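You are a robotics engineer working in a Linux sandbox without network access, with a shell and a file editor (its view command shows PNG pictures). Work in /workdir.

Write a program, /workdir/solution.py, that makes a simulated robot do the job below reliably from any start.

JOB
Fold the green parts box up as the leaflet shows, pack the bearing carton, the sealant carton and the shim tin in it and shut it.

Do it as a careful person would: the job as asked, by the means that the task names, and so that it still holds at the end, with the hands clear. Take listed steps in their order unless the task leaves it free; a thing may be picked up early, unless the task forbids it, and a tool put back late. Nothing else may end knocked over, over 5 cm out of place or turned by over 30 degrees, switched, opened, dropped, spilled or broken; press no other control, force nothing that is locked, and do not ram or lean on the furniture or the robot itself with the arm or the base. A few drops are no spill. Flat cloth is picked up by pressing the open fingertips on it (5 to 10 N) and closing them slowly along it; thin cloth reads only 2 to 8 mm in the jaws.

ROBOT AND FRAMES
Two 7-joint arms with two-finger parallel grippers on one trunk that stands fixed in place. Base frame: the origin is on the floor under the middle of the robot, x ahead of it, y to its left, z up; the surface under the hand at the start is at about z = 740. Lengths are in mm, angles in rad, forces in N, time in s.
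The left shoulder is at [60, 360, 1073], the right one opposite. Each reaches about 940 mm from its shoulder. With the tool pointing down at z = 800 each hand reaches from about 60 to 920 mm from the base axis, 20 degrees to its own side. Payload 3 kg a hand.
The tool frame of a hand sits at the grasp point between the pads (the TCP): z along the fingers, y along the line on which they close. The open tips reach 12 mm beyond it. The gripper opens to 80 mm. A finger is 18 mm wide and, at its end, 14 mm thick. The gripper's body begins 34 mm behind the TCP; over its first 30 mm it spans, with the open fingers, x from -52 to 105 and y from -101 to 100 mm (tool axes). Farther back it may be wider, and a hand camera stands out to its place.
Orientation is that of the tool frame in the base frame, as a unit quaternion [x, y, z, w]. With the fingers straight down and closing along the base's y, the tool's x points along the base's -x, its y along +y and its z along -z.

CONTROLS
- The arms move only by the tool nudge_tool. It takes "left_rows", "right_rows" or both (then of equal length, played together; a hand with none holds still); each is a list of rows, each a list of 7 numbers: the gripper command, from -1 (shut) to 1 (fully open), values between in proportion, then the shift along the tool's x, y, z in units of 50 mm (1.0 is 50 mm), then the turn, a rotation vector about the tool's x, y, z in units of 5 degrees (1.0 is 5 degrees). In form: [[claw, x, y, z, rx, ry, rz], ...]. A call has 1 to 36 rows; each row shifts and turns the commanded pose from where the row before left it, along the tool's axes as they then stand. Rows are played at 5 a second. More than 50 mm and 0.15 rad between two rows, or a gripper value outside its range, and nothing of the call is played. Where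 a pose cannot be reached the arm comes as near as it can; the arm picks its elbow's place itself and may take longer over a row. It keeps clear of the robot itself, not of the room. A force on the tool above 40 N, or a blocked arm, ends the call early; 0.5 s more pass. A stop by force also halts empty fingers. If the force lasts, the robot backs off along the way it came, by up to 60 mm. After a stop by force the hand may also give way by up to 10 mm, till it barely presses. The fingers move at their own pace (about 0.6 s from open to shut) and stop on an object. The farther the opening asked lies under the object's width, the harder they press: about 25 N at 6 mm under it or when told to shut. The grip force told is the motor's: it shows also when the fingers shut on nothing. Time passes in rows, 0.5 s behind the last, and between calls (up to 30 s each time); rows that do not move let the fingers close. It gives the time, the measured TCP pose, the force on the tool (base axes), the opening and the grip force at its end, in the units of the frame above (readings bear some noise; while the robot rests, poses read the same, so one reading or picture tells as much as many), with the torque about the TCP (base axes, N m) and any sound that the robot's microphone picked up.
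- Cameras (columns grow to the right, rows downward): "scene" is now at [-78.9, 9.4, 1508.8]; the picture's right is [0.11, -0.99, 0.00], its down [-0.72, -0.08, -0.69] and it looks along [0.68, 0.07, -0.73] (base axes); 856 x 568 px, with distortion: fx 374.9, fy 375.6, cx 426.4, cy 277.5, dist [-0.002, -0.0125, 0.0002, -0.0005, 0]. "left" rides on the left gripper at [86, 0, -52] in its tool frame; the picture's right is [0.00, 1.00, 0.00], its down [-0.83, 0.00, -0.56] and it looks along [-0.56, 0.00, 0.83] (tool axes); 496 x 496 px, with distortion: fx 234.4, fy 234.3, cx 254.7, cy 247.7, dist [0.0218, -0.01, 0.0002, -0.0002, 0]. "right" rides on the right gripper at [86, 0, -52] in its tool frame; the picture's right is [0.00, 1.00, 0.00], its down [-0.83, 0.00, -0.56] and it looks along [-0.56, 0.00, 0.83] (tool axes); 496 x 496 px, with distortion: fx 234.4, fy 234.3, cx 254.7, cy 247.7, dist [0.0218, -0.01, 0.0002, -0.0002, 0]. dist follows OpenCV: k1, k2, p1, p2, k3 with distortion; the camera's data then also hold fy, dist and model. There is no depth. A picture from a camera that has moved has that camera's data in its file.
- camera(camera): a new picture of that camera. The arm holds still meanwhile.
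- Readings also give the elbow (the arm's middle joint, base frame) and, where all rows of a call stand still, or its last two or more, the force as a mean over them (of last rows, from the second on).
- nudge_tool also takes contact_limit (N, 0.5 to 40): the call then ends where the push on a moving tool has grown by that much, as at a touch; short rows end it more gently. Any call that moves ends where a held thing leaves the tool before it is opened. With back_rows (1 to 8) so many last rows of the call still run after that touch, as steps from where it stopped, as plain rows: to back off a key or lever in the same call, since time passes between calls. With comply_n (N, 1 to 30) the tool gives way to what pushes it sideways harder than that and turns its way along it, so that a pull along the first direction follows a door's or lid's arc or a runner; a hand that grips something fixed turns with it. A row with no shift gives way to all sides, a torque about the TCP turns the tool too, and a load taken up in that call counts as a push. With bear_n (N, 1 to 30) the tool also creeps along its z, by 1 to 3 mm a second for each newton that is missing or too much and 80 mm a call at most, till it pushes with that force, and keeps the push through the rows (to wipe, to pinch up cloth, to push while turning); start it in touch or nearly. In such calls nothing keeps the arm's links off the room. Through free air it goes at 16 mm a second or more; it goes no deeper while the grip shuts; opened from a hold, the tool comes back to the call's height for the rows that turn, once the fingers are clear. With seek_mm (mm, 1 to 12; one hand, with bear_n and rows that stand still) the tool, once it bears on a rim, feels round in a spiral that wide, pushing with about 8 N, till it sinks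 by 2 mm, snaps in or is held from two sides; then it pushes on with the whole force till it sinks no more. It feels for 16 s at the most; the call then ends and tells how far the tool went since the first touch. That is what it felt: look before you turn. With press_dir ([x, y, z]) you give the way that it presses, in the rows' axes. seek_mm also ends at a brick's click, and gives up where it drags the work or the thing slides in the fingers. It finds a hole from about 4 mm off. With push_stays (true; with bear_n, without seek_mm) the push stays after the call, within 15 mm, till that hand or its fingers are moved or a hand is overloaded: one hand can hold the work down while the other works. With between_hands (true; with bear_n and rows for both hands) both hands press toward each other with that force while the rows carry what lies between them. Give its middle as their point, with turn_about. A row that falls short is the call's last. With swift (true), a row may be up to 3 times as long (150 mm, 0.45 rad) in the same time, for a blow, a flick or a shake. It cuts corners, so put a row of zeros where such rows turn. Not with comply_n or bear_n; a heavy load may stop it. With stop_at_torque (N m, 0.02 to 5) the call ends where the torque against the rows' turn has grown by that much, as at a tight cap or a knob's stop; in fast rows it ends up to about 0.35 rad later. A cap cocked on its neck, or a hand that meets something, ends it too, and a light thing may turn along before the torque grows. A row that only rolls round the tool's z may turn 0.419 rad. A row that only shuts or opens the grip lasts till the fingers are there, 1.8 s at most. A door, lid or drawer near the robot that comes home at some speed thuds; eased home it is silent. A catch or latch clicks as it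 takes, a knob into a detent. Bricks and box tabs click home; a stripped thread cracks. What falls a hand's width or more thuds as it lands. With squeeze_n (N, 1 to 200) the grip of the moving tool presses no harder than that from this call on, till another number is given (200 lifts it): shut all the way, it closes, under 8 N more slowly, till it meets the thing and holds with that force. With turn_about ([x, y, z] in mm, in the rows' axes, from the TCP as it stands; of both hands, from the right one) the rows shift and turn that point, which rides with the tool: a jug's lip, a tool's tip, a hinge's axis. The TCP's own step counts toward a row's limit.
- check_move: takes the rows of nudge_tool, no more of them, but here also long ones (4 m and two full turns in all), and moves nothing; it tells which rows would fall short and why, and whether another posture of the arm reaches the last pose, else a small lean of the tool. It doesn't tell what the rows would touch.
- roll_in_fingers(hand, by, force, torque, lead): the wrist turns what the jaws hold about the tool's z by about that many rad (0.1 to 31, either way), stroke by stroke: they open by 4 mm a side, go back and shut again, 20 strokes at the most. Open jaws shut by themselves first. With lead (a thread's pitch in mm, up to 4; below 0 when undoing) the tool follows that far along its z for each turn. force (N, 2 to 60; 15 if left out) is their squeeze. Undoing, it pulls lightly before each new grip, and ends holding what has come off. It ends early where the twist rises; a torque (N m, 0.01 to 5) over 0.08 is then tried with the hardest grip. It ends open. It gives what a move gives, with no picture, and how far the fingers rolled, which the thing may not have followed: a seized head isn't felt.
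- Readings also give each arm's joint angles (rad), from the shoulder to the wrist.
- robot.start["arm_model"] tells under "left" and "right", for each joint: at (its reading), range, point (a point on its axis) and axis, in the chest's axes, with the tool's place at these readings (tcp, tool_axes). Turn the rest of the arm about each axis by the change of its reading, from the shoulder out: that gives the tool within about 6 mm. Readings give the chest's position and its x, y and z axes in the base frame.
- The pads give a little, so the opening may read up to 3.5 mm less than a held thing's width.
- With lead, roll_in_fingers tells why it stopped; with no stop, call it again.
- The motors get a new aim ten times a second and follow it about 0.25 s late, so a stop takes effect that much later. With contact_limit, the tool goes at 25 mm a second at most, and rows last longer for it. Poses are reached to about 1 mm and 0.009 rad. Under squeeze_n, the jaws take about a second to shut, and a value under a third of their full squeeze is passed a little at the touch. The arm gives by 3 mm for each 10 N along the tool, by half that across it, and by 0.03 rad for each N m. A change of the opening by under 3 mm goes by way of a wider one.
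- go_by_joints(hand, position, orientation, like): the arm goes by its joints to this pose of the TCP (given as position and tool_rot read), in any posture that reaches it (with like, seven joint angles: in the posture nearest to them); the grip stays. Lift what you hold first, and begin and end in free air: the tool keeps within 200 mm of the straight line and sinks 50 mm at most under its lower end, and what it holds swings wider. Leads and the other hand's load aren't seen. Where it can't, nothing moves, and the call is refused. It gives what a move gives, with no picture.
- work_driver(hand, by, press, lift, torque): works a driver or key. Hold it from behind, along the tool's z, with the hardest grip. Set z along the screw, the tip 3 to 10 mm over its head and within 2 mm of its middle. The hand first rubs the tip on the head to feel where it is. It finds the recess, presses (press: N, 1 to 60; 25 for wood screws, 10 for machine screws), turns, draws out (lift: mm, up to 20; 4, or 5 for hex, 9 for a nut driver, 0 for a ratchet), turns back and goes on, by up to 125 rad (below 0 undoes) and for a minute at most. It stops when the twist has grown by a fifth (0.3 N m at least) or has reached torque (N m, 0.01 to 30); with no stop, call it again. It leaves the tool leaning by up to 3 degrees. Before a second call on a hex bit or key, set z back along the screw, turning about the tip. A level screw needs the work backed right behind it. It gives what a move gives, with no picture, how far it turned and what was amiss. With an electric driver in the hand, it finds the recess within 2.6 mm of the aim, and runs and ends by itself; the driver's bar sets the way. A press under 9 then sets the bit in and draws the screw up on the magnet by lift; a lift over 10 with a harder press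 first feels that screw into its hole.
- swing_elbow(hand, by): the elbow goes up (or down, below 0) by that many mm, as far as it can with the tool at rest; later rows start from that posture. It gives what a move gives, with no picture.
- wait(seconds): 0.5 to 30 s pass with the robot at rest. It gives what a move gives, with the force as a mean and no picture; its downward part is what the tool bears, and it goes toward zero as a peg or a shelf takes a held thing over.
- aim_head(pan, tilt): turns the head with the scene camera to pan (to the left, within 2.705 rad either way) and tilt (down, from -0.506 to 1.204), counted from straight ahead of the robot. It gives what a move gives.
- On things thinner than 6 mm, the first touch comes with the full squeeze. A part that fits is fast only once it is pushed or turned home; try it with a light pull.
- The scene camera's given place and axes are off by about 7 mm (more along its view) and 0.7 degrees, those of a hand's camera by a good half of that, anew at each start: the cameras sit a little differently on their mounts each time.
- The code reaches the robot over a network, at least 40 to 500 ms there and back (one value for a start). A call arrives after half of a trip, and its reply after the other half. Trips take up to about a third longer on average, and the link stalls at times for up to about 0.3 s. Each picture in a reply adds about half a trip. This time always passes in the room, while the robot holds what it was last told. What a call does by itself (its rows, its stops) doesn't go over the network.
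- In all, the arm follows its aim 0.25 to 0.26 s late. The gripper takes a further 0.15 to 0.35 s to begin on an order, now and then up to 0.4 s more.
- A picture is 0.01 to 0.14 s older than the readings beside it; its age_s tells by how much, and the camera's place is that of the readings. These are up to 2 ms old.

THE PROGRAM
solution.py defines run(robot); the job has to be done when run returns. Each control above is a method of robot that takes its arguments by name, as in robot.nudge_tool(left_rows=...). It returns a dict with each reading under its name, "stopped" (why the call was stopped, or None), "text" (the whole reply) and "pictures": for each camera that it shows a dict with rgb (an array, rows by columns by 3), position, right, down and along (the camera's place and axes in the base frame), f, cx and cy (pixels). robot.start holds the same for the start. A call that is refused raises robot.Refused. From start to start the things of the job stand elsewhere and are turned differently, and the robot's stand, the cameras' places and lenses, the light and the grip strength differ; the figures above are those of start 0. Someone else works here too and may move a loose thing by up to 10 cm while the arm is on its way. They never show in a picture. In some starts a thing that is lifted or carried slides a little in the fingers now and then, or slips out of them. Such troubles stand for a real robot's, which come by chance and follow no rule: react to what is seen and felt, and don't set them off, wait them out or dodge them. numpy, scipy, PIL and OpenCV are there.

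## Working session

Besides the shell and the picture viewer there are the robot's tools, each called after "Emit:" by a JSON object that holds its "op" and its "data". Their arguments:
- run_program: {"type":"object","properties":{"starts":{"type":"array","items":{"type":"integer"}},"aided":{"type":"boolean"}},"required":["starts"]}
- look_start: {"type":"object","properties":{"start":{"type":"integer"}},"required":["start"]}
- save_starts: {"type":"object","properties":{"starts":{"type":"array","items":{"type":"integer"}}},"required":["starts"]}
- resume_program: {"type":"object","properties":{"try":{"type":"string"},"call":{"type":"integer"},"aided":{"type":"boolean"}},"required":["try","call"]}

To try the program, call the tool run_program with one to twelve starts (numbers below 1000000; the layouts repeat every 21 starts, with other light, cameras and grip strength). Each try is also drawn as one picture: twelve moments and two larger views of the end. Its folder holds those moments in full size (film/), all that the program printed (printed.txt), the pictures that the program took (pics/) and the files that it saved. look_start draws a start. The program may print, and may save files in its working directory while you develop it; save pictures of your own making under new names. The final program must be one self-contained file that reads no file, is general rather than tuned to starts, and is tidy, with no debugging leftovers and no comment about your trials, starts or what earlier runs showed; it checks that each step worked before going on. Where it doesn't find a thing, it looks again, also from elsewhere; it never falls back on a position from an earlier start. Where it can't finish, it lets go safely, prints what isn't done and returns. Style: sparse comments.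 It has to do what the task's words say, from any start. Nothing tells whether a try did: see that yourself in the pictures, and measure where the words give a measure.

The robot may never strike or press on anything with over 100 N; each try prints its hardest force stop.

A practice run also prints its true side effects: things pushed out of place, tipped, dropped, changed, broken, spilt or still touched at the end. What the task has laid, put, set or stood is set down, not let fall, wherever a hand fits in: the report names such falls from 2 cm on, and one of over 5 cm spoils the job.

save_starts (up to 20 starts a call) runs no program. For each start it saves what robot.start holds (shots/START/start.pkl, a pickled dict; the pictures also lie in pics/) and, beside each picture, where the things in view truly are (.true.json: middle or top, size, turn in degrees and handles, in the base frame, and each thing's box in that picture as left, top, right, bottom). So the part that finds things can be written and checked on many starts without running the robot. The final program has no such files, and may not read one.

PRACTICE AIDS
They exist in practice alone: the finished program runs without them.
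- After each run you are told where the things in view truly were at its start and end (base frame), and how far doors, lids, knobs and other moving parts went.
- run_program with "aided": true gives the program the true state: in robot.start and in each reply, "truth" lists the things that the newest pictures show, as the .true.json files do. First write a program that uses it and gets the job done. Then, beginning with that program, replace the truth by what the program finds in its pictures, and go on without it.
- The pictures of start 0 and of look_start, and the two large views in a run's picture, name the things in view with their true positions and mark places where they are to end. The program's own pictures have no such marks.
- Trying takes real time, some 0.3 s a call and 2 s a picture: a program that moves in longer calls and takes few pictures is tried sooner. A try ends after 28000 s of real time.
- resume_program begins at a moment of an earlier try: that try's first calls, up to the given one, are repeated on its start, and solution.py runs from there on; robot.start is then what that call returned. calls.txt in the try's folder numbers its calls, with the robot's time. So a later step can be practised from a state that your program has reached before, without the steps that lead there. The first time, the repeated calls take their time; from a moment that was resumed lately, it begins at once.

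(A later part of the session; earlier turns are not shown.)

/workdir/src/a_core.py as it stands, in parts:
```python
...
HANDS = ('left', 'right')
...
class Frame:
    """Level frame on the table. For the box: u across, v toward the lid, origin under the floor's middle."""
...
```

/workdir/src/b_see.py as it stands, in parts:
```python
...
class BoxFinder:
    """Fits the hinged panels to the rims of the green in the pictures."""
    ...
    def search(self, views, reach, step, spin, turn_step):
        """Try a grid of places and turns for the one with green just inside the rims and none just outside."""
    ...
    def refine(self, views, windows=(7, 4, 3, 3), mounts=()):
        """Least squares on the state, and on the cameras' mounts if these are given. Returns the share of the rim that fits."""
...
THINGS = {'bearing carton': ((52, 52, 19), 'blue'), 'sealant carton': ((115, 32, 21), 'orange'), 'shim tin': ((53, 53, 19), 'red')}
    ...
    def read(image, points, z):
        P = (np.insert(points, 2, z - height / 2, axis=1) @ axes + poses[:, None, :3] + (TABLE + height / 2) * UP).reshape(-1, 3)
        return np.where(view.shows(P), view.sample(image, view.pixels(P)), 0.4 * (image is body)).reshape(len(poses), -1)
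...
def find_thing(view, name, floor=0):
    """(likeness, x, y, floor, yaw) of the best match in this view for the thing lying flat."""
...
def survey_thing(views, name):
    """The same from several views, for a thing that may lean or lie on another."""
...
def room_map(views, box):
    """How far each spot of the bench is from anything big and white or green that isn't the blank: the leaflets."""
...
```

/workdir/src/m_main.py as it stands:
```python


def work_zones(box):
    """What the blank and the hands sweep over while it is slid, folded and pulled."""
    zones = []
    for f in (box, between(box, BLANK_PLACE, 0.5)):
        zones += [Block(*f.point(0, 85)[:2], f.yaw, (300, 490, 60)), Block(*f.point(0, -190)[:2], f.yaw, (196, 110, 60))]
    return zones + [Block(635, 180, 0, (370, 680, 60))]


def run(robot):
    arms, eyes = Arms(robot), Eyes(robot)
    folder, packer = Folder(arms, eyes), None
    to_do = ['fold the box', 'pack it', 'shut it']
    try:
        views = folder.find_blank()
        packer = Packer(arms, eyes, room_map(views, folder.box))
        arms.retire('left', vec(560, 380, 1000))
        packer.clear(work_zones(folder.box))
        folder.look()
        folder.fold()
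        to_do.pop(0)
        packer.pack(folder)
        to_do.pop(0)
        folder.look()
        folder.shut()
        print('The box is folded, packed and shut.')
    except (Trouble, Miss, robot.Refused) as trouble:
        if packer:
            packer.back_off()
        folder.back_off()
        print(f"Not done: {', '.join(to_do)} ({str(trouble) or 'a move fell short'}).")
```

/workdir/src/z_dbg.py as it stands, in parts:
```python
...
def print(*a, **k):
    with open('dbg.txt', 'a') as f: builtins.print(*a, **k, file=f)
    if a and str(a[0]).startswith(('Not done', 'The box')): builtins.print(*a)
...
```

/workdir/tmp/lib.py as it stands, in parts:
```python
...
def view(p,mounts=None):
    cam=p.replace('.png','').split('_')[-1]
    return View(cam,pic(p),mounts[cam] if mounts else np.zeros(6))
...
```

```bash
cd /workdir; cat > tmp/r66.py <<'EOF'
from lib import *
exec(''.join(open('/workdir/src/'+f).read() for f in ('c_fold.py','d_pack.py','m_main.py')))
D=sys.argv[1] if sys.argv[1:] else 'runs/067_start66'
P=sorted(glob.glob(D+'/pics/*.png'))[3:]
M={c:np.zeros(6) for c in (*HANDS,'scene')}
V=[view(p,M) for p in P[:15]]
fit=BoxFinder(); fit.state[:3]=700,200,0
fit.search(V[:3],260,20,42,6); fit.search(V[:3],18,6,6,2); vs=V[3:9]; fit.search(vs,18,6,6,2)
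print(fit.refine(vs,(16,11,7,5,4,3),[M[h] for h in HANDS]),fit.state[:3],M)
box=Frame(*fit.state[:3]); room=room_map(vs,box)
cv2.imwrite('tmp/room.png',cv2.resize(np.uint8(np.clip(room*4,0,255))[::-1,::-1],None,fx=3,fy=3))
for p,v in zip(P[9:],V[9:]):
    print(p,[np.array(find_thing(v,n))*[100,1,1,1,1] for n in THINGS])
for n in THINGS: print(n,np.array(survey_thing(V[9:14],n))*[100,1,1,1,1])
pickle.dump((fit.state,room),open('tmp/r66.pkl','wb'))
cv2.imwrite('tmp/m.png',np.vstack([np.hstack([cv2.imread(p) for p in P[9:12]]),np.hstack([cv2.imread(p) for p in P[12:14]+P[4:5]])]))
EOF
python3 tmp/r66.py
```

```text
0.714171974522293 [713.3  41.7  -0.8] {'left': array([ 0.1,  0.6,  1.5, -0. , -0.2, -0. ]), 'right': array([ 0.1,  0.3, -0.7,  0.3,  0.1, -0.1]), 'scene': array([0., 0., 0., 0., 0., 0.])}
runs/067_start66/pics/018_right.png [array([  60.7,  580.4, -160.4,    0. ,   32.8]), array([0, 0, 0, 0, 0]), array([0, 0, 0, 0, 0])]
runs/067_start66/pics/020_right.png [array([  56.4,  583.3, -162.4,    0. ,   22.1]), array([  40.1,  482.8, -246.9,    0. ,  128.7]), array([0, 0, 0, 0, 0])]
runs/067_start66/pics/023_right.png [array([0, 0, 0, 0, 0]), array([0, 0, 0, 0, 0]), array([0, 0, 0, 0, 0])]
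runs/067_start66/pics/025_right.png [array([0, 0, 0, 0, 0]), array([0, 0, 0, 0, 0]), array([0, 0, 0, 0, 0])]
runs/067_start66/pics/028_right.png [array([0, 0, 0, 0, 0]), array([  35.7,  571.1, -528.2,    0. ,    8.4]), array([0, 0, 0, 0, 0])]
runs/067_start66/pics/029_scene.png [array([  80.7,  599. , -162.7,    0. ,   27.9]), array([  79. ,  644.7, -270.4,    0. ,   35.4]), array([  89. ,  948.7, -203.1,    0. ,    0. ])]
bearing carton [  53.6  562.7 -168.9   -3.6   -9.1]
sealant carton [  22.5  496.8 -270.1  -49.8  120.6]
shim tin [  0.  118.5  22.3 -32.2 -71.1]
```

View /workdir/tmp/m.png

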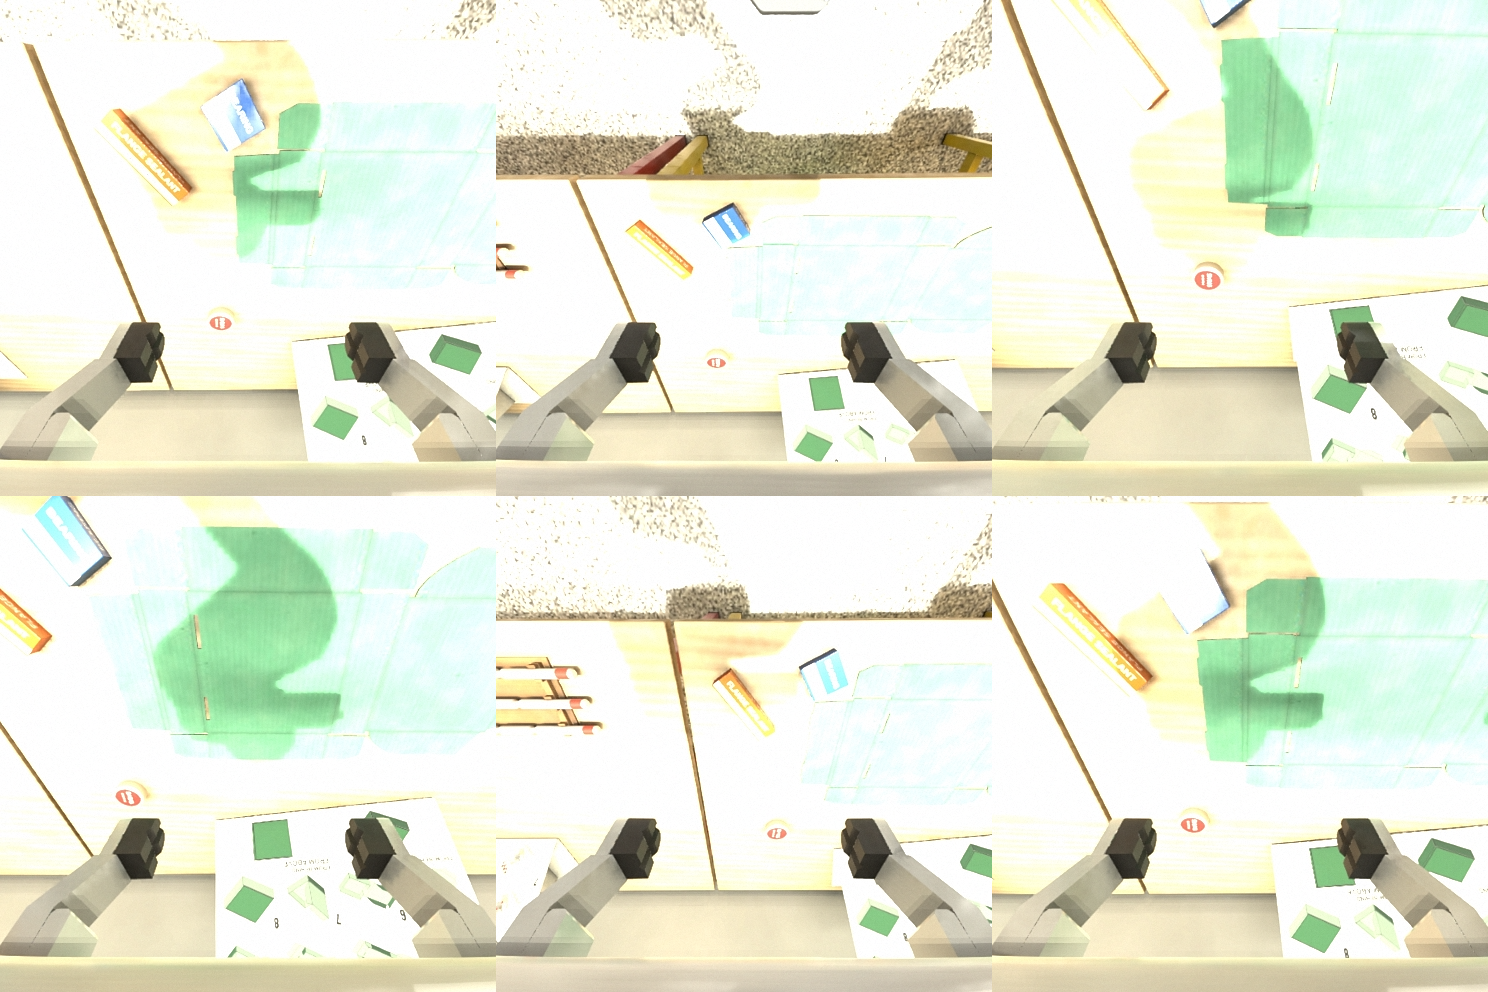

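```bash
cd /workdir; ls shots | tr '\n' ' '; ls shots/3/pics; cat runs/067_start66/pics/018_right.json; cat > tmp/ex.py <<'EOF'
import glob,cv2,numpy as np,sys
for d in sorted(glob.glob('runs/067_*')):
    out=[]
    for cam in ('scene','left','right'):
        P=sorted(glob.glob(d+f'/pics/*_{cam}.png'))
        ims=[cv2.imread(p) for p in P[:14]]
        out.append(cam+' '+' '.join('%d/%d'%(im.mean(),100*(im.max(axis=2)>250).mean()) for im in ims[:1]+ims[2:7]))
    print(d[-7:],' | '.join(out))
EOF
python3 tmp/ex.py; python3 - <<'EOF'
import cv2,numpy as np
D='/workdir/runs/067_start66/pics/'
cv2.imwrite('/workdir/tmp/m.png',np.vstack([np.hstack([cv2.imread(D+p+'.png') for p in r]) for r in (('000_left','005_left','009_left'),('000_right','010_right','013_right'))]))
EOF
```

```text
0 1 10 11 12 13 14 15 16 17 18 19 2 3 4 5 6 7 8 9 000_left.json
000_left.png
000_left.true.json
000_right.json
000_right.png
000_right.true.json
000_scene.json
000_scene.png
000_scene.true.json
{"position": [553.8, -140.1, 1052.0], "right": [0.004, 1.0, 0.0028], "down": [0.8273, -0.0049, 0.5616], "along": [0.5616, 0.0, -0.8274], "f": 234.4, "cx": 254.7, "cy": 247.7, "fy": 234.3, "dist": [0.0218, -0.01, 0.0002, -0.0002, 0], "model": "radial", "age_s": 0.014}start65 scene 107/7 | left 95/0 82/0 75/0 69/0 77/0 72/0 | right 127/0 117/1 118/0 102/0 115/0 95/0
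start66 scene 104/4 109/4 | left 123/0 126/0 110/1 104/0 | right 233/74 227/70 215/69 205/62 232/73 223/66
start67 scene 109/0 109/1 | left 114/0 116/0 104/0 102/0 118/0 121/0 | right 118/0 118/0 112/0 108/1 119/0 126/0
start68 scene 122/3 | left 134/0 136/0 125/0 114/0 126/0 112/0 | right 138/0 124/0 125/0 110/0 133/0 121/0
start69 scene 99/0 96/0 96/0 96/0 96/0 | left 111/0 106/0 80/0 90/0 89/0 91/0 | right 109/0 109/0 107/0 94/0 110/0 110/0
start70 scene 109/5 | left 112/0 112/0 101/0 95/0 97/0 90/0 | right 109/0 112/0 100/0 93/0 117/0 107/0
start71 scene 100/1 102/2 | left 102/0 94/0 74/0 86/0 89/0 86/0 | right 121/0 113/0 111/0 94/0 119/0 112/0
start72 scene 133/10 133/9 | left 143/0 131/0 128/1 120/0 117/0 120/0 | right 156/20 156/25 145/3 144/10 160/10 168/18
start73 scene 115/5 106/5 | left 164/13 150/2 129/0 114/0 139/5 130/1 | right 140/0 138/0 129/0 107/0 142/0 149/1
start74 scene 113/2 109/1 | left 120/0 115/0 99/0 93/0 104/0 99/0 | right 126/0 123/0 97/0 86/0 121/0 109/0
start75 scene 108/3 | left 134/0 134/0 107/0 115/0 133/0 118/0 | right 152/0 144/0 137/0 132/1 155/0 140/1
start76 scene 108/1 | left 132/0 133/0 119/0 110/0 131/1 127/1 | right 145/0 161/16 128/0 123/4 151/0 142/0
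```

View /workdir/tmp/m.png

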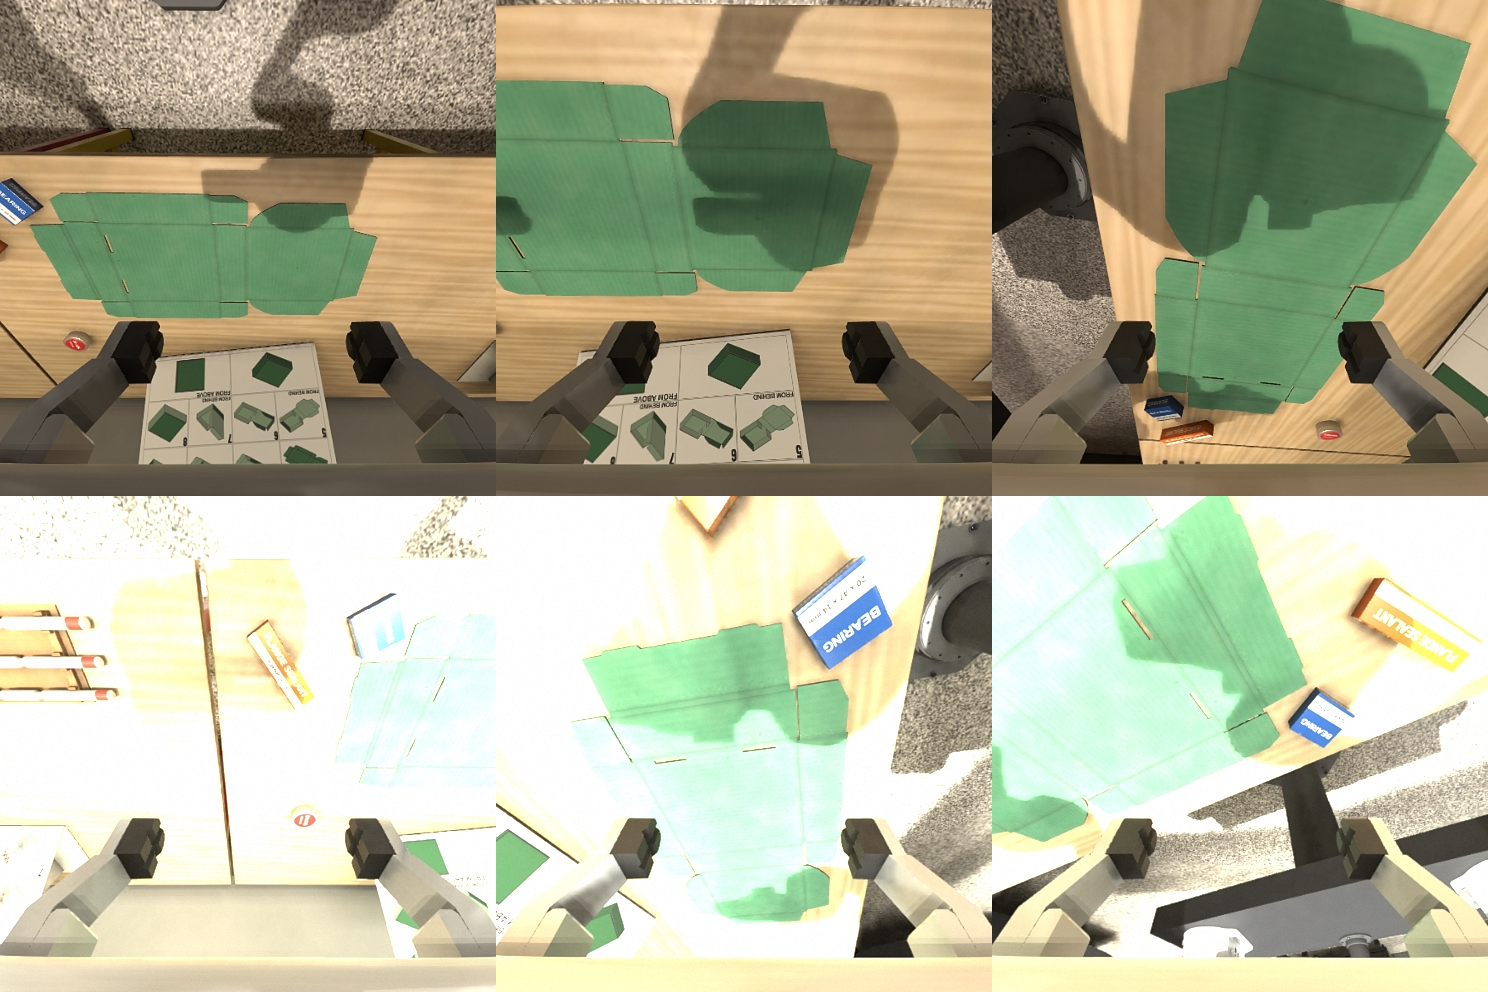

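Emit:
{"op": "save_starts", "data": {"starts": [66,300001,300002,300003,300004,300005,300006,300007,300008,300009,300010,300011,300012,300013,300014,300015,300016,300017,300018,300019]}}

```text
shots/66: start.pkl, pics/000_scene.true.json, pics/000_right.true.json, pics/000_left.true.json
shots/300001: start.pkl, pics/000_scene.true.json, pics/000_right.true.json, pics/000_left.true.json
shots/300002: start.pkl, pics/000_scene.true.json, pics/000_right.true.json, pics/000_left.true.json
shots/300003: start.pkl, pics/000_scene.true.json, pics/000_right.true.json, pics/000_left.true.json
shots/300004: start.pkl, pics/000_scene.true.json, pics/000_right.true.json, pics/000_left.true.json
shots/300005: start.pkl, pics/000_scene.true.json, pics/000_right.true.json, pics/000_left.true.json
shots/300006: start.pkl, pics/000_scene.true.json, pics/000_right.true.json, pics/000_left.true.json
shots/300007: start.pkl, pics/000_scene.true.json, pics/000_right.true.json, pics/000_left.true.json
shots/300008: start.pkl, pics/000_scene.true.json, pics/000_right.true.json, pics/000_left.true.json
shots/300009: start.pkl, pics/000_scene.true.json, pics/000_right.true.json, pics/000_left.true.json
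shots/300010: start.pkl, pics/000_scene.true.json, pics/000_right.true.json, pics/000_left.true.json
shots/300011: start.pkl, pics/000_scene.true.json, pics/000_right.true.json, pics/000_left.true.json
shots/300012: start.pkl, pics/000_scene.true.json, pics/000_right.true.json, pics/000_left.true.json
shots/300013: start.pkl, pics/000_scene.true.json, pics/000_right.true.json, pics/000_left.true.json
shots/300014: start.pkl, pics/000_scene.true.json, pics/000_right.true.json, pics/000_left.true.json
shots/300015: start.pkl, pics/000_scene.true.json, pics/000_right.true.json, pics/000_left.true.json
shots/300016: start.pkl, pics/000_scene.true.json, pics/000_right.true.json, pics/000_left.true.json
shots/300017: start.pkl, pics/000_scene.true.json, pics/000_right.true.json, pics/000_left.true.json
shots/300018: start.pkl, pics/000_scene.true.json, pics/000_right.true.json, pics/000_left.true.json
shots/300019: start.pkl, pics/000_scene.true.json, pics/000_right.true.json, pics/000_left.true.json
```

```bash
cd /workdir
cat > tmp/ex.py <<'EOF'
import glob,cv2,numpy as np,sys
R=[]
for d in sorted(glob.glob('shots/*')):
    for cam in ('scene','left','right'):
        im=cv2.imread(d+f'/pics/000_{cam}.png'); R.append((cam,int(im.mean()),int(100*(im.max(axis=2)>250).mean()),d[6:]))
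for cam in ('scene','left','right'):
    r=sorted(x[1:] for x in R if x[0]==cam); print(cam,len(r),r[:6],r[len(r)//2],r[-8:])
EOF
python3 tmp/ex.py; df -h /workdir | tail -1
```

```text
scene 40 [(88, 1, '7'), (90, 0, '300019'), (93, 0, '12'), (93, 0, '16'), (94, 0, '300009'), (98, 0, '11')] (109, 2, '300005') [(120, 0, '10'), (120, 3, '18'), (121, 4, '300016'), (123, 4, '300013'), (123, 4, '300017'), (133, 9, '300015'), (141, 5, '4'), (153, 16, '3')]
left 40 [(85, 0, '300006'), (91, 0, '7'), (102, 0, '300016'), (103, 0, '300002'), (105, 0, '18'), (105, 0, '300001')] (121, 0, '12') [(133, 0, '8'), (134, 0, '300018'), (136, 1, '300013'), (144, 4, '6'), (148, 1, '300007'), (151, 5, '15'), (152, 11, '4'), (152, 19, '300004')]
right 40 [(87, 0, '7'), (101, 0, '300019'), (108, 0, '300014'), (110, 0, '300002'), (112, 0, '300001'), (112, 0, '300006')] (129, 0, '2') [(138, 2, '5'), (141, 0, '0'), (145, 0, '300018'), (149, 0, '300003'), (153, 9, '300007'), (157, 14, '4'), (167, 21, '15'), (233, 74, '66')]
/dev/vda        252G  3.1G   79G   4% /
```

Emit:
{"op": "save_starts", "data": {"starts": [300020,300021,300022,300023,300024,300025,300026,300027,300028,300029,300030,300031,300032,300033,300034,300035,300036,300037,300038,300039]}}

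```text
shots/300020: start.pkl, pics/000_scene.true.json, pics/000_right.true.json, pics/000_left.true.json
shots/300021: start.pkl, pics/000_scene.true.json, pics/000_right.true.json, pics/000_left.true.json
shots/300022: start.pkl, pics/000_scene.true.json, pics/000_right.true.json, pics/000_left.true.json
shots/300023: start.pkl, pics/000_scene.true.json, pics/000_right.true.json, pics/000_left.true.json
shots/300024: start.pkl, pics/000_scene.true.json, pics/000_right.true.json, pics/000_left.true.json
shots/300025: start.pkl, pics/000_scene.true.json, pics/000_right.true.json, pics/000_left.true.json
shots/300026: start.pkl, pics/000_scene.true.json, pics/000_right.true.json, pics/000_left.true.json
shots/300027: start.pkl, pics/000_scene.true.json, pics/000_right.true.json, pics/000_left.true.json
shots/300028: start.pkl, pics/000_scene.true.json, pics/000_right.true.json, pics/000_left.true.json
shots/300029: start.pkl, pics/000_scene.true.json, pics/000_right.true.json, pics/000_left.true.json
shots/300030: start.pkl, pics/000_scene.true.json, pics/000_right.true.json, pics/000_left.true.json
shots/300031: start.pkl, pics/000_scene.true.json, pics/000_right.true.json, pics/000_left.true.json
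shots/300032: start.pkl, pics/000_scene.true.json, pics/000_right.true.json, pics/000_left.true.json
shots/300033: start.pkl, pics/000_scene.true.json, pics/000_right.true.json, pics/000_left.true.json
shots/300034: start.pkl, pics/000_scene.true.json, pics/000_right.true.json, pics/000_left.true.json
shots/300035: start.pkl, pics/000_scene.true.json, pics/000_right.true.json, pics/000_left.true.json
shots/300036: start.pkl, pics/000_scene.true.json, pics/000_right.true.json, pics/000_left.true.json
shots/300037: start.pkl, pics/000_scene.true.json, pics/000_right.true.json, pics/000_left.true.json
shots/300038: start.pkl, pics/000_scene.true.json, pics/000_right.true.json, pics/000_left.true.json
shots/300039: start.pkl, pics/000_scene.true.json, pics/000_right.true.json, pics/000_left.true.json
```

Emit:
{"op": "save_starts", "data": {"starts": [500,501,502,503,504,505,506,507,508,509,510,511,512,513,514,515,516,517,518,519]}}

```text
shots/500: start.pkl, pics/000_scene.true.json, pics/000_right.true.json, pics/000_left.true.json
shots/501: start.pkl, pics/000_scene.true.json, pics/000_right.true.json, pics/000_left.true.json
shots/502: start.pkl, pics/000_scene.true.json, pics/000_right.true.json, pics/000_left.true.json
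shots/503: start.pkl, pics/000_scene.true.json, pics/000_right.true.json, pics/000_left.true.json
shots/504: start.pkl, pics/000_scene.true.json, pics/000_right.true.json, pics/000_left.true.json
shots/505: start.pkl, pics/000_scene.true.json, pics/000_right.true.json, pics/000_left.true.json
shots/506: start.pkl, pics/000_scene.true.json, pics/000_right.true.json, pics/000_left.true.json
shots/507: start.pkl, pics/000_scene.true.json, pics/000_right.true.json, pics/000_left.true.json
shots/508: start.pkl, pics/000_scene.true.json, pics/000_right.true.json, pics/000_left.true.json
shots/509: start.pkl, pics/000_scene.true.json, pics/000_right.true.json, pics/000_left.true.json
shots/510: start.pkl, pics/000_scene.true.json, pics/000_right.true.json, pics/000_left.true.json
shots/511: start.pkl, pics/000_scene.true.json, pics/000_right.true.json, pics/000_left.true.json
shots/512: start.pkl, pics/000_scene.true.json, pics/000_right.true.json, pics/000_left.true.json
shots/513: start.pkl, pics/000_scene.true.json, pics/000_right.true.json, pics/000_left.true.json
shots/514: start.pkl, pics/000_scene.true.json, pics/000_right.true.json, pics/000_left.true.json
shots/515: start.pkl, pics/000_scene.true.json, pics/000_right.true.json, pics/000_left.true.json
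shots/516: start.pkl, pics/000_scene.true.json, pics/000_right.true.json, pics/000_left.true.json
shots/517: start.pkl, pics/000_scene.true.json, pics/000_right.true.json, pics/000_left.true.json
shots/518: start.pkl, pics/000_scene.true.json, pics/000_right.true.json, pics/000_left.true.json
shots/519: start.pkl, pics/000_scene.true.json, pics/000_right.true.json, pics/000_left.true.json
```

Emit:
{"op": "save_starts", "data": {"starts": [520,521,522,523,524,525,526,527,528,529,530,531,532,533,534,535,536,537,538,539]}}

```text
shots/520: start.pkl, pics/000_scene.true.json, pics/000_right.true.json, pics/000_left.true.json
shots/521: start.pkl, pics/000_scene.true.json, pics/000_right.true.json, pics/000_left.true.json
shots/522: start.pkl, pics/000_scene.true.json, pics/000_right.true.json, pics/000_left.true.json
shots/523: start.pkl, pics/000_scene.true.json, pics/000_right.true.json, pics/000_left.true.json
shots/524: start.pkl, pics/000_scene.true.json, pics/000_right.true.json, pics/000_left.true.json
shots/525: start.pkl, pics/000_scene.true.json, pics/000_right.true.json, pics/000_left.true.json
shots/526: start.pkl, pics/000_scene.true.json, pics/000_right.true.json, pics/000_left.true.json
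shots/527: start.pkl, pics/000_scene.true.json, pics/000_right.true.json, pics/000_left.true.json
shots/528: start.pkl, pics/000_scene.true.json, pics/000_right.true.json, pics/000_left.true.json
shots/529: start.pkl, pics/000_scene.true.json, pics/000_right.true.json, pics/000_left.true.json
shots/530: start.pkl, pics/000_scene.true.json, pics/000_right.true.json, pics/000_left.true.json
shots/531: start.pkl, pics/000_scene.true.json, pics/000_right.true.json, pics/000_left.true.json
shots/532: start.pkl, pics/000_scene.true.json, pics/000_right.true.json, pics/000_left.true.json
shots/533: start.pkl, pics/000_scene.true.json, pics/000_right.true.json, pics/000_left.true.json
shots/534: start.pkl, pics/000_scene.true.json, pics/000_right.true.json, pics/000_left.true.json
shots/535: start.pkl, pics/000_scene.true.json, pics/000_right.true.json, pics/000_left.true.json
shots/536: start.pkl, pics/000_scene.true.json, pics/000_right.true.json, pics/000_left.true.json
shots/537: start.pkl, pics/000_scene.true.json, pics/000_right.true.json, pics/000_left.true.json
shots/538: start.pkl, pics/000_scene.true.json, pics/000_right.true.json, pics/000_left.true.json
shots/539: start.pkl, pics/000_scene.true.json, pics/000_right.true.json, pics/000_left.true.json
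```

Emit:
{"op": "save_starts", "data": {"starts": [540,541,542,543,544,545,546,547,548,549,550,551,552,553,554,555,556,557,558,559]}}

```text
shots/540: start.pkl, pics/000_scene.true.json, pics/000_right.true.json, pics/000_left.true.json
shots/541: start.pkl, pics/000_scene.true.json, pics/000_right.true.json, pics/000_left.true.json
shots/542: start.pkl, pics/000_scene.true.json, pics/000_right.true.json, pics/000_left.true.json
shots/543: start.pkl, pics/000_scene.true.json, pics/000_right.true.json, pics/000_left.true.json
shots/544: start.pkl, pics/000_scene.true.json, pics/000_right.true.json, pics/000_left.true.json
shots/545: start.pkl, pics/000_scene.true.json, pics/000_right.true.json, pics/000_left.true.json
shots/546: start.pkl, pics/000_scene.true.json, pics/000_right.true.json, pics/000_left.true.json
shots/547: start.pkl, pics/000_scene.true.json, pics/000_right.true.json, pics/000_left.true.json
shots/548: start.pkl, pics/000_scene.true.json, pics/000_right.true.json, pics/000_left.true.json
shots/549: start.pkl, pics/000_scene.true.json, pics/000_right.true.json, pics/000_left.true.json
shots/550: start.pkl, pics/000_scene.true.json, pics/000_right.true.json, pics/000_left.true.json
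shots/551: start.pkl, pics/000_scene.true.json, pics/000_right.true.json, pics/000_left.true.json
shots/552: start.pkl, pics/000_scene.true.json, pics/000_right.true.json, pics/000_left.true.json
shots/553: start.pkl, pics/000_scene.true.json, pics/000_right.true.json, pics/000_left.true.json
shots/554: start.pkl, pics/000_scene.true.json, pics/000_right.true.json, pics/000_left.true.json
shots/555: start.pkl, pics/000_scene.true.json, pics/000_right.true.json, pics/000_left.true.json
shots/556: start.pkl, pics/000_scene.true.json, pics/000_right.true.json, pics/000_left.true.json
shots/557: start.pkl, pics/000_scene.true.json, pics/000_right.true.json, pics/000_left.true.json
shots/558: start.pkl, pics/000_scene.true.json, pics/000_right.true.json, pics/000_left.true.json
shots/559: start.pkl, pics/000_scene.true.json, pics/000_right.true.json, pics/000_left.true.json
```

Emit:
{"op": "save_starts", "data": {"starts": [560,561,562,563,564,565,566,567,568,569,570,571,572,573,574,575,576,577,578,579]}}

```text
shots/560: start.pkl, pics/000_scene.true.json, pics/000_right.true.json, pics/000_left.true.json
shots/561: start.pkl, pics/000_scene.true.json, pics/000_right.true.json, pics/000_left.true.json
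shots/562: start.pkl, pics/000_scene.true.json, pics/000_right.true.json, pics/000_left.true.json
shots/563: start.pkl, pics/000_scene.true.json, pics/000_right.true.json, pics/000_left.true.json
shots/564: start.pkl, pics/000_scene.true.json, pics/000_right.true.json, pics/000_left.true.json
shots/565: start.pkl, pics/000_scene.true.json, pics/000_right.true.json, pics/000_left.true.json
shots/566: start.pkl, pics/000_scene.true.json, pics/000_right.true.json, pics/000_left.true.json
shots/567: start.pkl, pics/000_scene.true.json, pics/000_right.true.json, pics/000_left.true.json
shots/568: start.pkl, pics/000_scene.true.json, pics/000_right.true.json, pics/000_left.true.json
shots/569: start.pkl, pics/000_scene.true.json, pics/000_right.true.json, pics/000_left.true.json
shots/570: start.pkl, pics/000_scene.true.json, pics/000_right.true.json, pics/000_left.true.json
shots/571: start.pkl, pics/000_scene.true.json, pics/000_right.true.json, pics/000_left.true.json
shots/572: start.pkl, pics/000_scene.true.json, pics/000_right.true.json, pics/000_left.true.json
shots/573: start.pkl, pics/000_scene.true.json, pics/000_right.true.json, pics/000_left.true.json
shots/574: start.pkl, pics/000_scene.true.json, pics/000_right.true.json, pics/000_left.true.json
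shots/575: start.pkl, pics/000_scene.true.json, pics/000_right.true.json, pics/000_left.true.json
shots/576: start.pkl, pics/000_scene.true.json, pics/000_right.true.json, pics/000_left.true.json
shots/577: start.pkl, pics/000_scene.true.json, pics/000_right.true.json, pics/000_left.true.json
shots/578: start.pkl, pics/000_scene.true.json, pics/000_right.true.json, pics/000_left.true.json
shots/579: start.pkl, pics/000_scene.true.json, pics/000_right.true.json, pics/000_left.true.json
```

Emit:
{"op": "save_starts", "data": {"starts": [580,581,582,583,584,585,586,587,588,589,590,591,592,593,594,595,596,597,598,599]}}

```text
shots/580: start.pkl, pics/000_scene.true.json, pics/000_right.true.json, pics/000_left.true.json
shots/581: start.pkl, pics/000_scene.true.json, pics/000_right.true.json, pics/000_left.true.json
shots/582: start.pkl, pics/000_scene.true.json, pics/000_right.true.json, pics/000_left.true.json
shots/583: start.pkl, pics/000_scene.true.json, pics/000_right.true.json, pics/000_left.true.json
shots/584: start.pkl, pics/000_scene.true.json, pics/000_right.true.json, pics/000_left.true.json
shots/585: start.pkl, pics/000_scene.true.json, pics/000_right.true.json, pics/000_left.true.json
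shots/586: start.pkl, pics/000_scene.true.json, pics/000_right.true.json, pics/000_left.true.json
shots/587: start.pkl, pics/000_scene.true.json, pics/000_right.true.json, pics/000_left.true.json
shots/588: start.pkl, pics/000_scene.true.json, pics/000_right.true.json, pics/000_left.true.json
shots/589: start.pkl, pics/000_scene.true.json, pics/000_right.true.json, pics/000_left.true.json
shots/590: start.pkl, pics/000_scene.true.json, pics/000_right.true.json, pics/000_left.true.json
shots/591: start.pkl, pics/000_scene.true.json, pics/000_right.true.json, pics/000_left.true.json
shots/592: start.pkl, pics/000_scene.true.json, pics/000_right.true.json, pics/000_left.true.json
shots/593: start.pkl, pics/000_scene.true.json, pics/000_right.true.json, pics/000_left.true.json
shots/594: start.pkl, pics/000_scene.true.json, pics/000_right.true.json, pics/000_left.true.json
shots/595: start.pkl, pics/000_scene.true.json, pics/000_right.true.json, pics/000_left.true.json
shots/596: start.pkl, pics/000_scene.true.json, pics/000_right.true.json, pics/000_left.true.json
shots/597: start.pkl, pics/000_scene.true.json, pics/000_right.true.json, pics/000_left.true.json
shots/598: start.pkl, pics/000_scene.true.json, pics/000_right.true.json, pics/000_left.true.json
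shots/599: start.pkl, pics/000_scene.true.json, pics/000_right.true.json, pics/000_left.true.json
```

```bash
cd /workdir; python3 tmp/ex.py
```

```text
scene 160 [(85, 0, '574'), (88, 1, '7'), (89, 0, '515'), (89, 0, '590'), (90, 0, '300019'), (90, 0, '300022')] (108, 1, '5') [(136, 8, '542'), (136, 8, '556'), (138, 12, '500'), (140, 13, '571'), (141, 5, '4'), (142, 11, '567'), (142, 13, '504'), (153, 16, '3')]
left 160 [(85, 0, '300006'), (86, 0, '501'), (89, 0, '300038'), (91, 0, '300022'), (91, 0, '7'), (92, 0, '300026')] (123, 0, '526') [(150, 13, '510'), (151, 5, '15'), (152, 4, '300027'), (152, 11, '4'), (152, 19, '300004'), (153, 3, '567'), (160, 23, '546'), (169, 24, '531')]
right 160 [(87, 0, '7'), (89, 0, '300022'), (89, 0, '552'), (94, 0, '559'), (100, 0, '594'), (101, 0, '300019')] (126, 0, '544') [(166, 16, '542'), (167, 21, '15'), (170, 19, '521'), (171, 21, '512'), (172, 13, '530'), (172, 20, '525'), (175, 33, '510'), (233, 74, '66')]
```

```bash
cd /workdir; cat tmp/ends.py; python3 tmp/ends.py 067; cat tmp/seq.py; for s in 65 68 69 70 71 74; do echo $s; cat runs/067_start$s/printed.txt; done
```

```text
import sys,glob,cv2,numpy as np,os,re
run=sys.argv[1]
A,B=[],[]
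for d in sorted(glob.glob(f'runs/{run}_start*'),key=lambda s:int(s.split('start')[1])):
    L=sorted(glob.glob(d+'/pics/*_left.png'),key=lambda s:int(os.path.basename(s).split('_')[0]))
    R=sorted(glob.glob(d+'/pics/*_right.png'),key=lambda s:int(os.path.basename(s).split('_')[0]))
    n=lambda s:int(os.path.basename(s).split('_')[0])
    pre=[r for r in R if n(r)<n(L[-2])][-1]
    pre2=[r for r in R if n(r)>n(L[-2])][0]
    for lst,f,crop in ((A,pre2,(60,340,130,410)),(B,R[-1],(60,340,130,410))):
        im=cv2.imread(f)[crop[0]:crop[1],crop[2]:crop[3]].copy()
        cv2.putText(im,d.split('start')[1],(4,20),0,0.7,(0,255,255),2); lst.append(im)
def grid(X):
    X=X+[np.zeros_like(X[0])]*(-len(X)%4)
    return np.vstack([np.hstack(X[i:i+4]) for i in range(0,len(X),4)])
cv2.imwrite('tmp/pre.png',grid(A)); cv2.imwrite('tmp/post.png',grid(B))
import sys
for d in sys.argv[1:]:
    L=[l.split() for l in open(d+'/calls.txt')]
    t0=0; s=''
    for l in L:
        t=float(l[1]); k=l[3]
        if k=='camera':
            if not s.endswith('|') : s+=f'\n   [{l[0]} t{t:.0f}]|'
        else: s+=f" {'w' if k=='wait' else 'J' if k.startswith('go') else ''}{t-t0:.1f}"
        t0=t
    print(d,s)
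65
The box is folded, packed and shut.
68
The box is folded, packed and shut.
69
The box is folded, packed and shut.
70
The box is folded, packed and shut.
71
The box is folded, packed and shut.
74
The box is folded, packed and shut.
```

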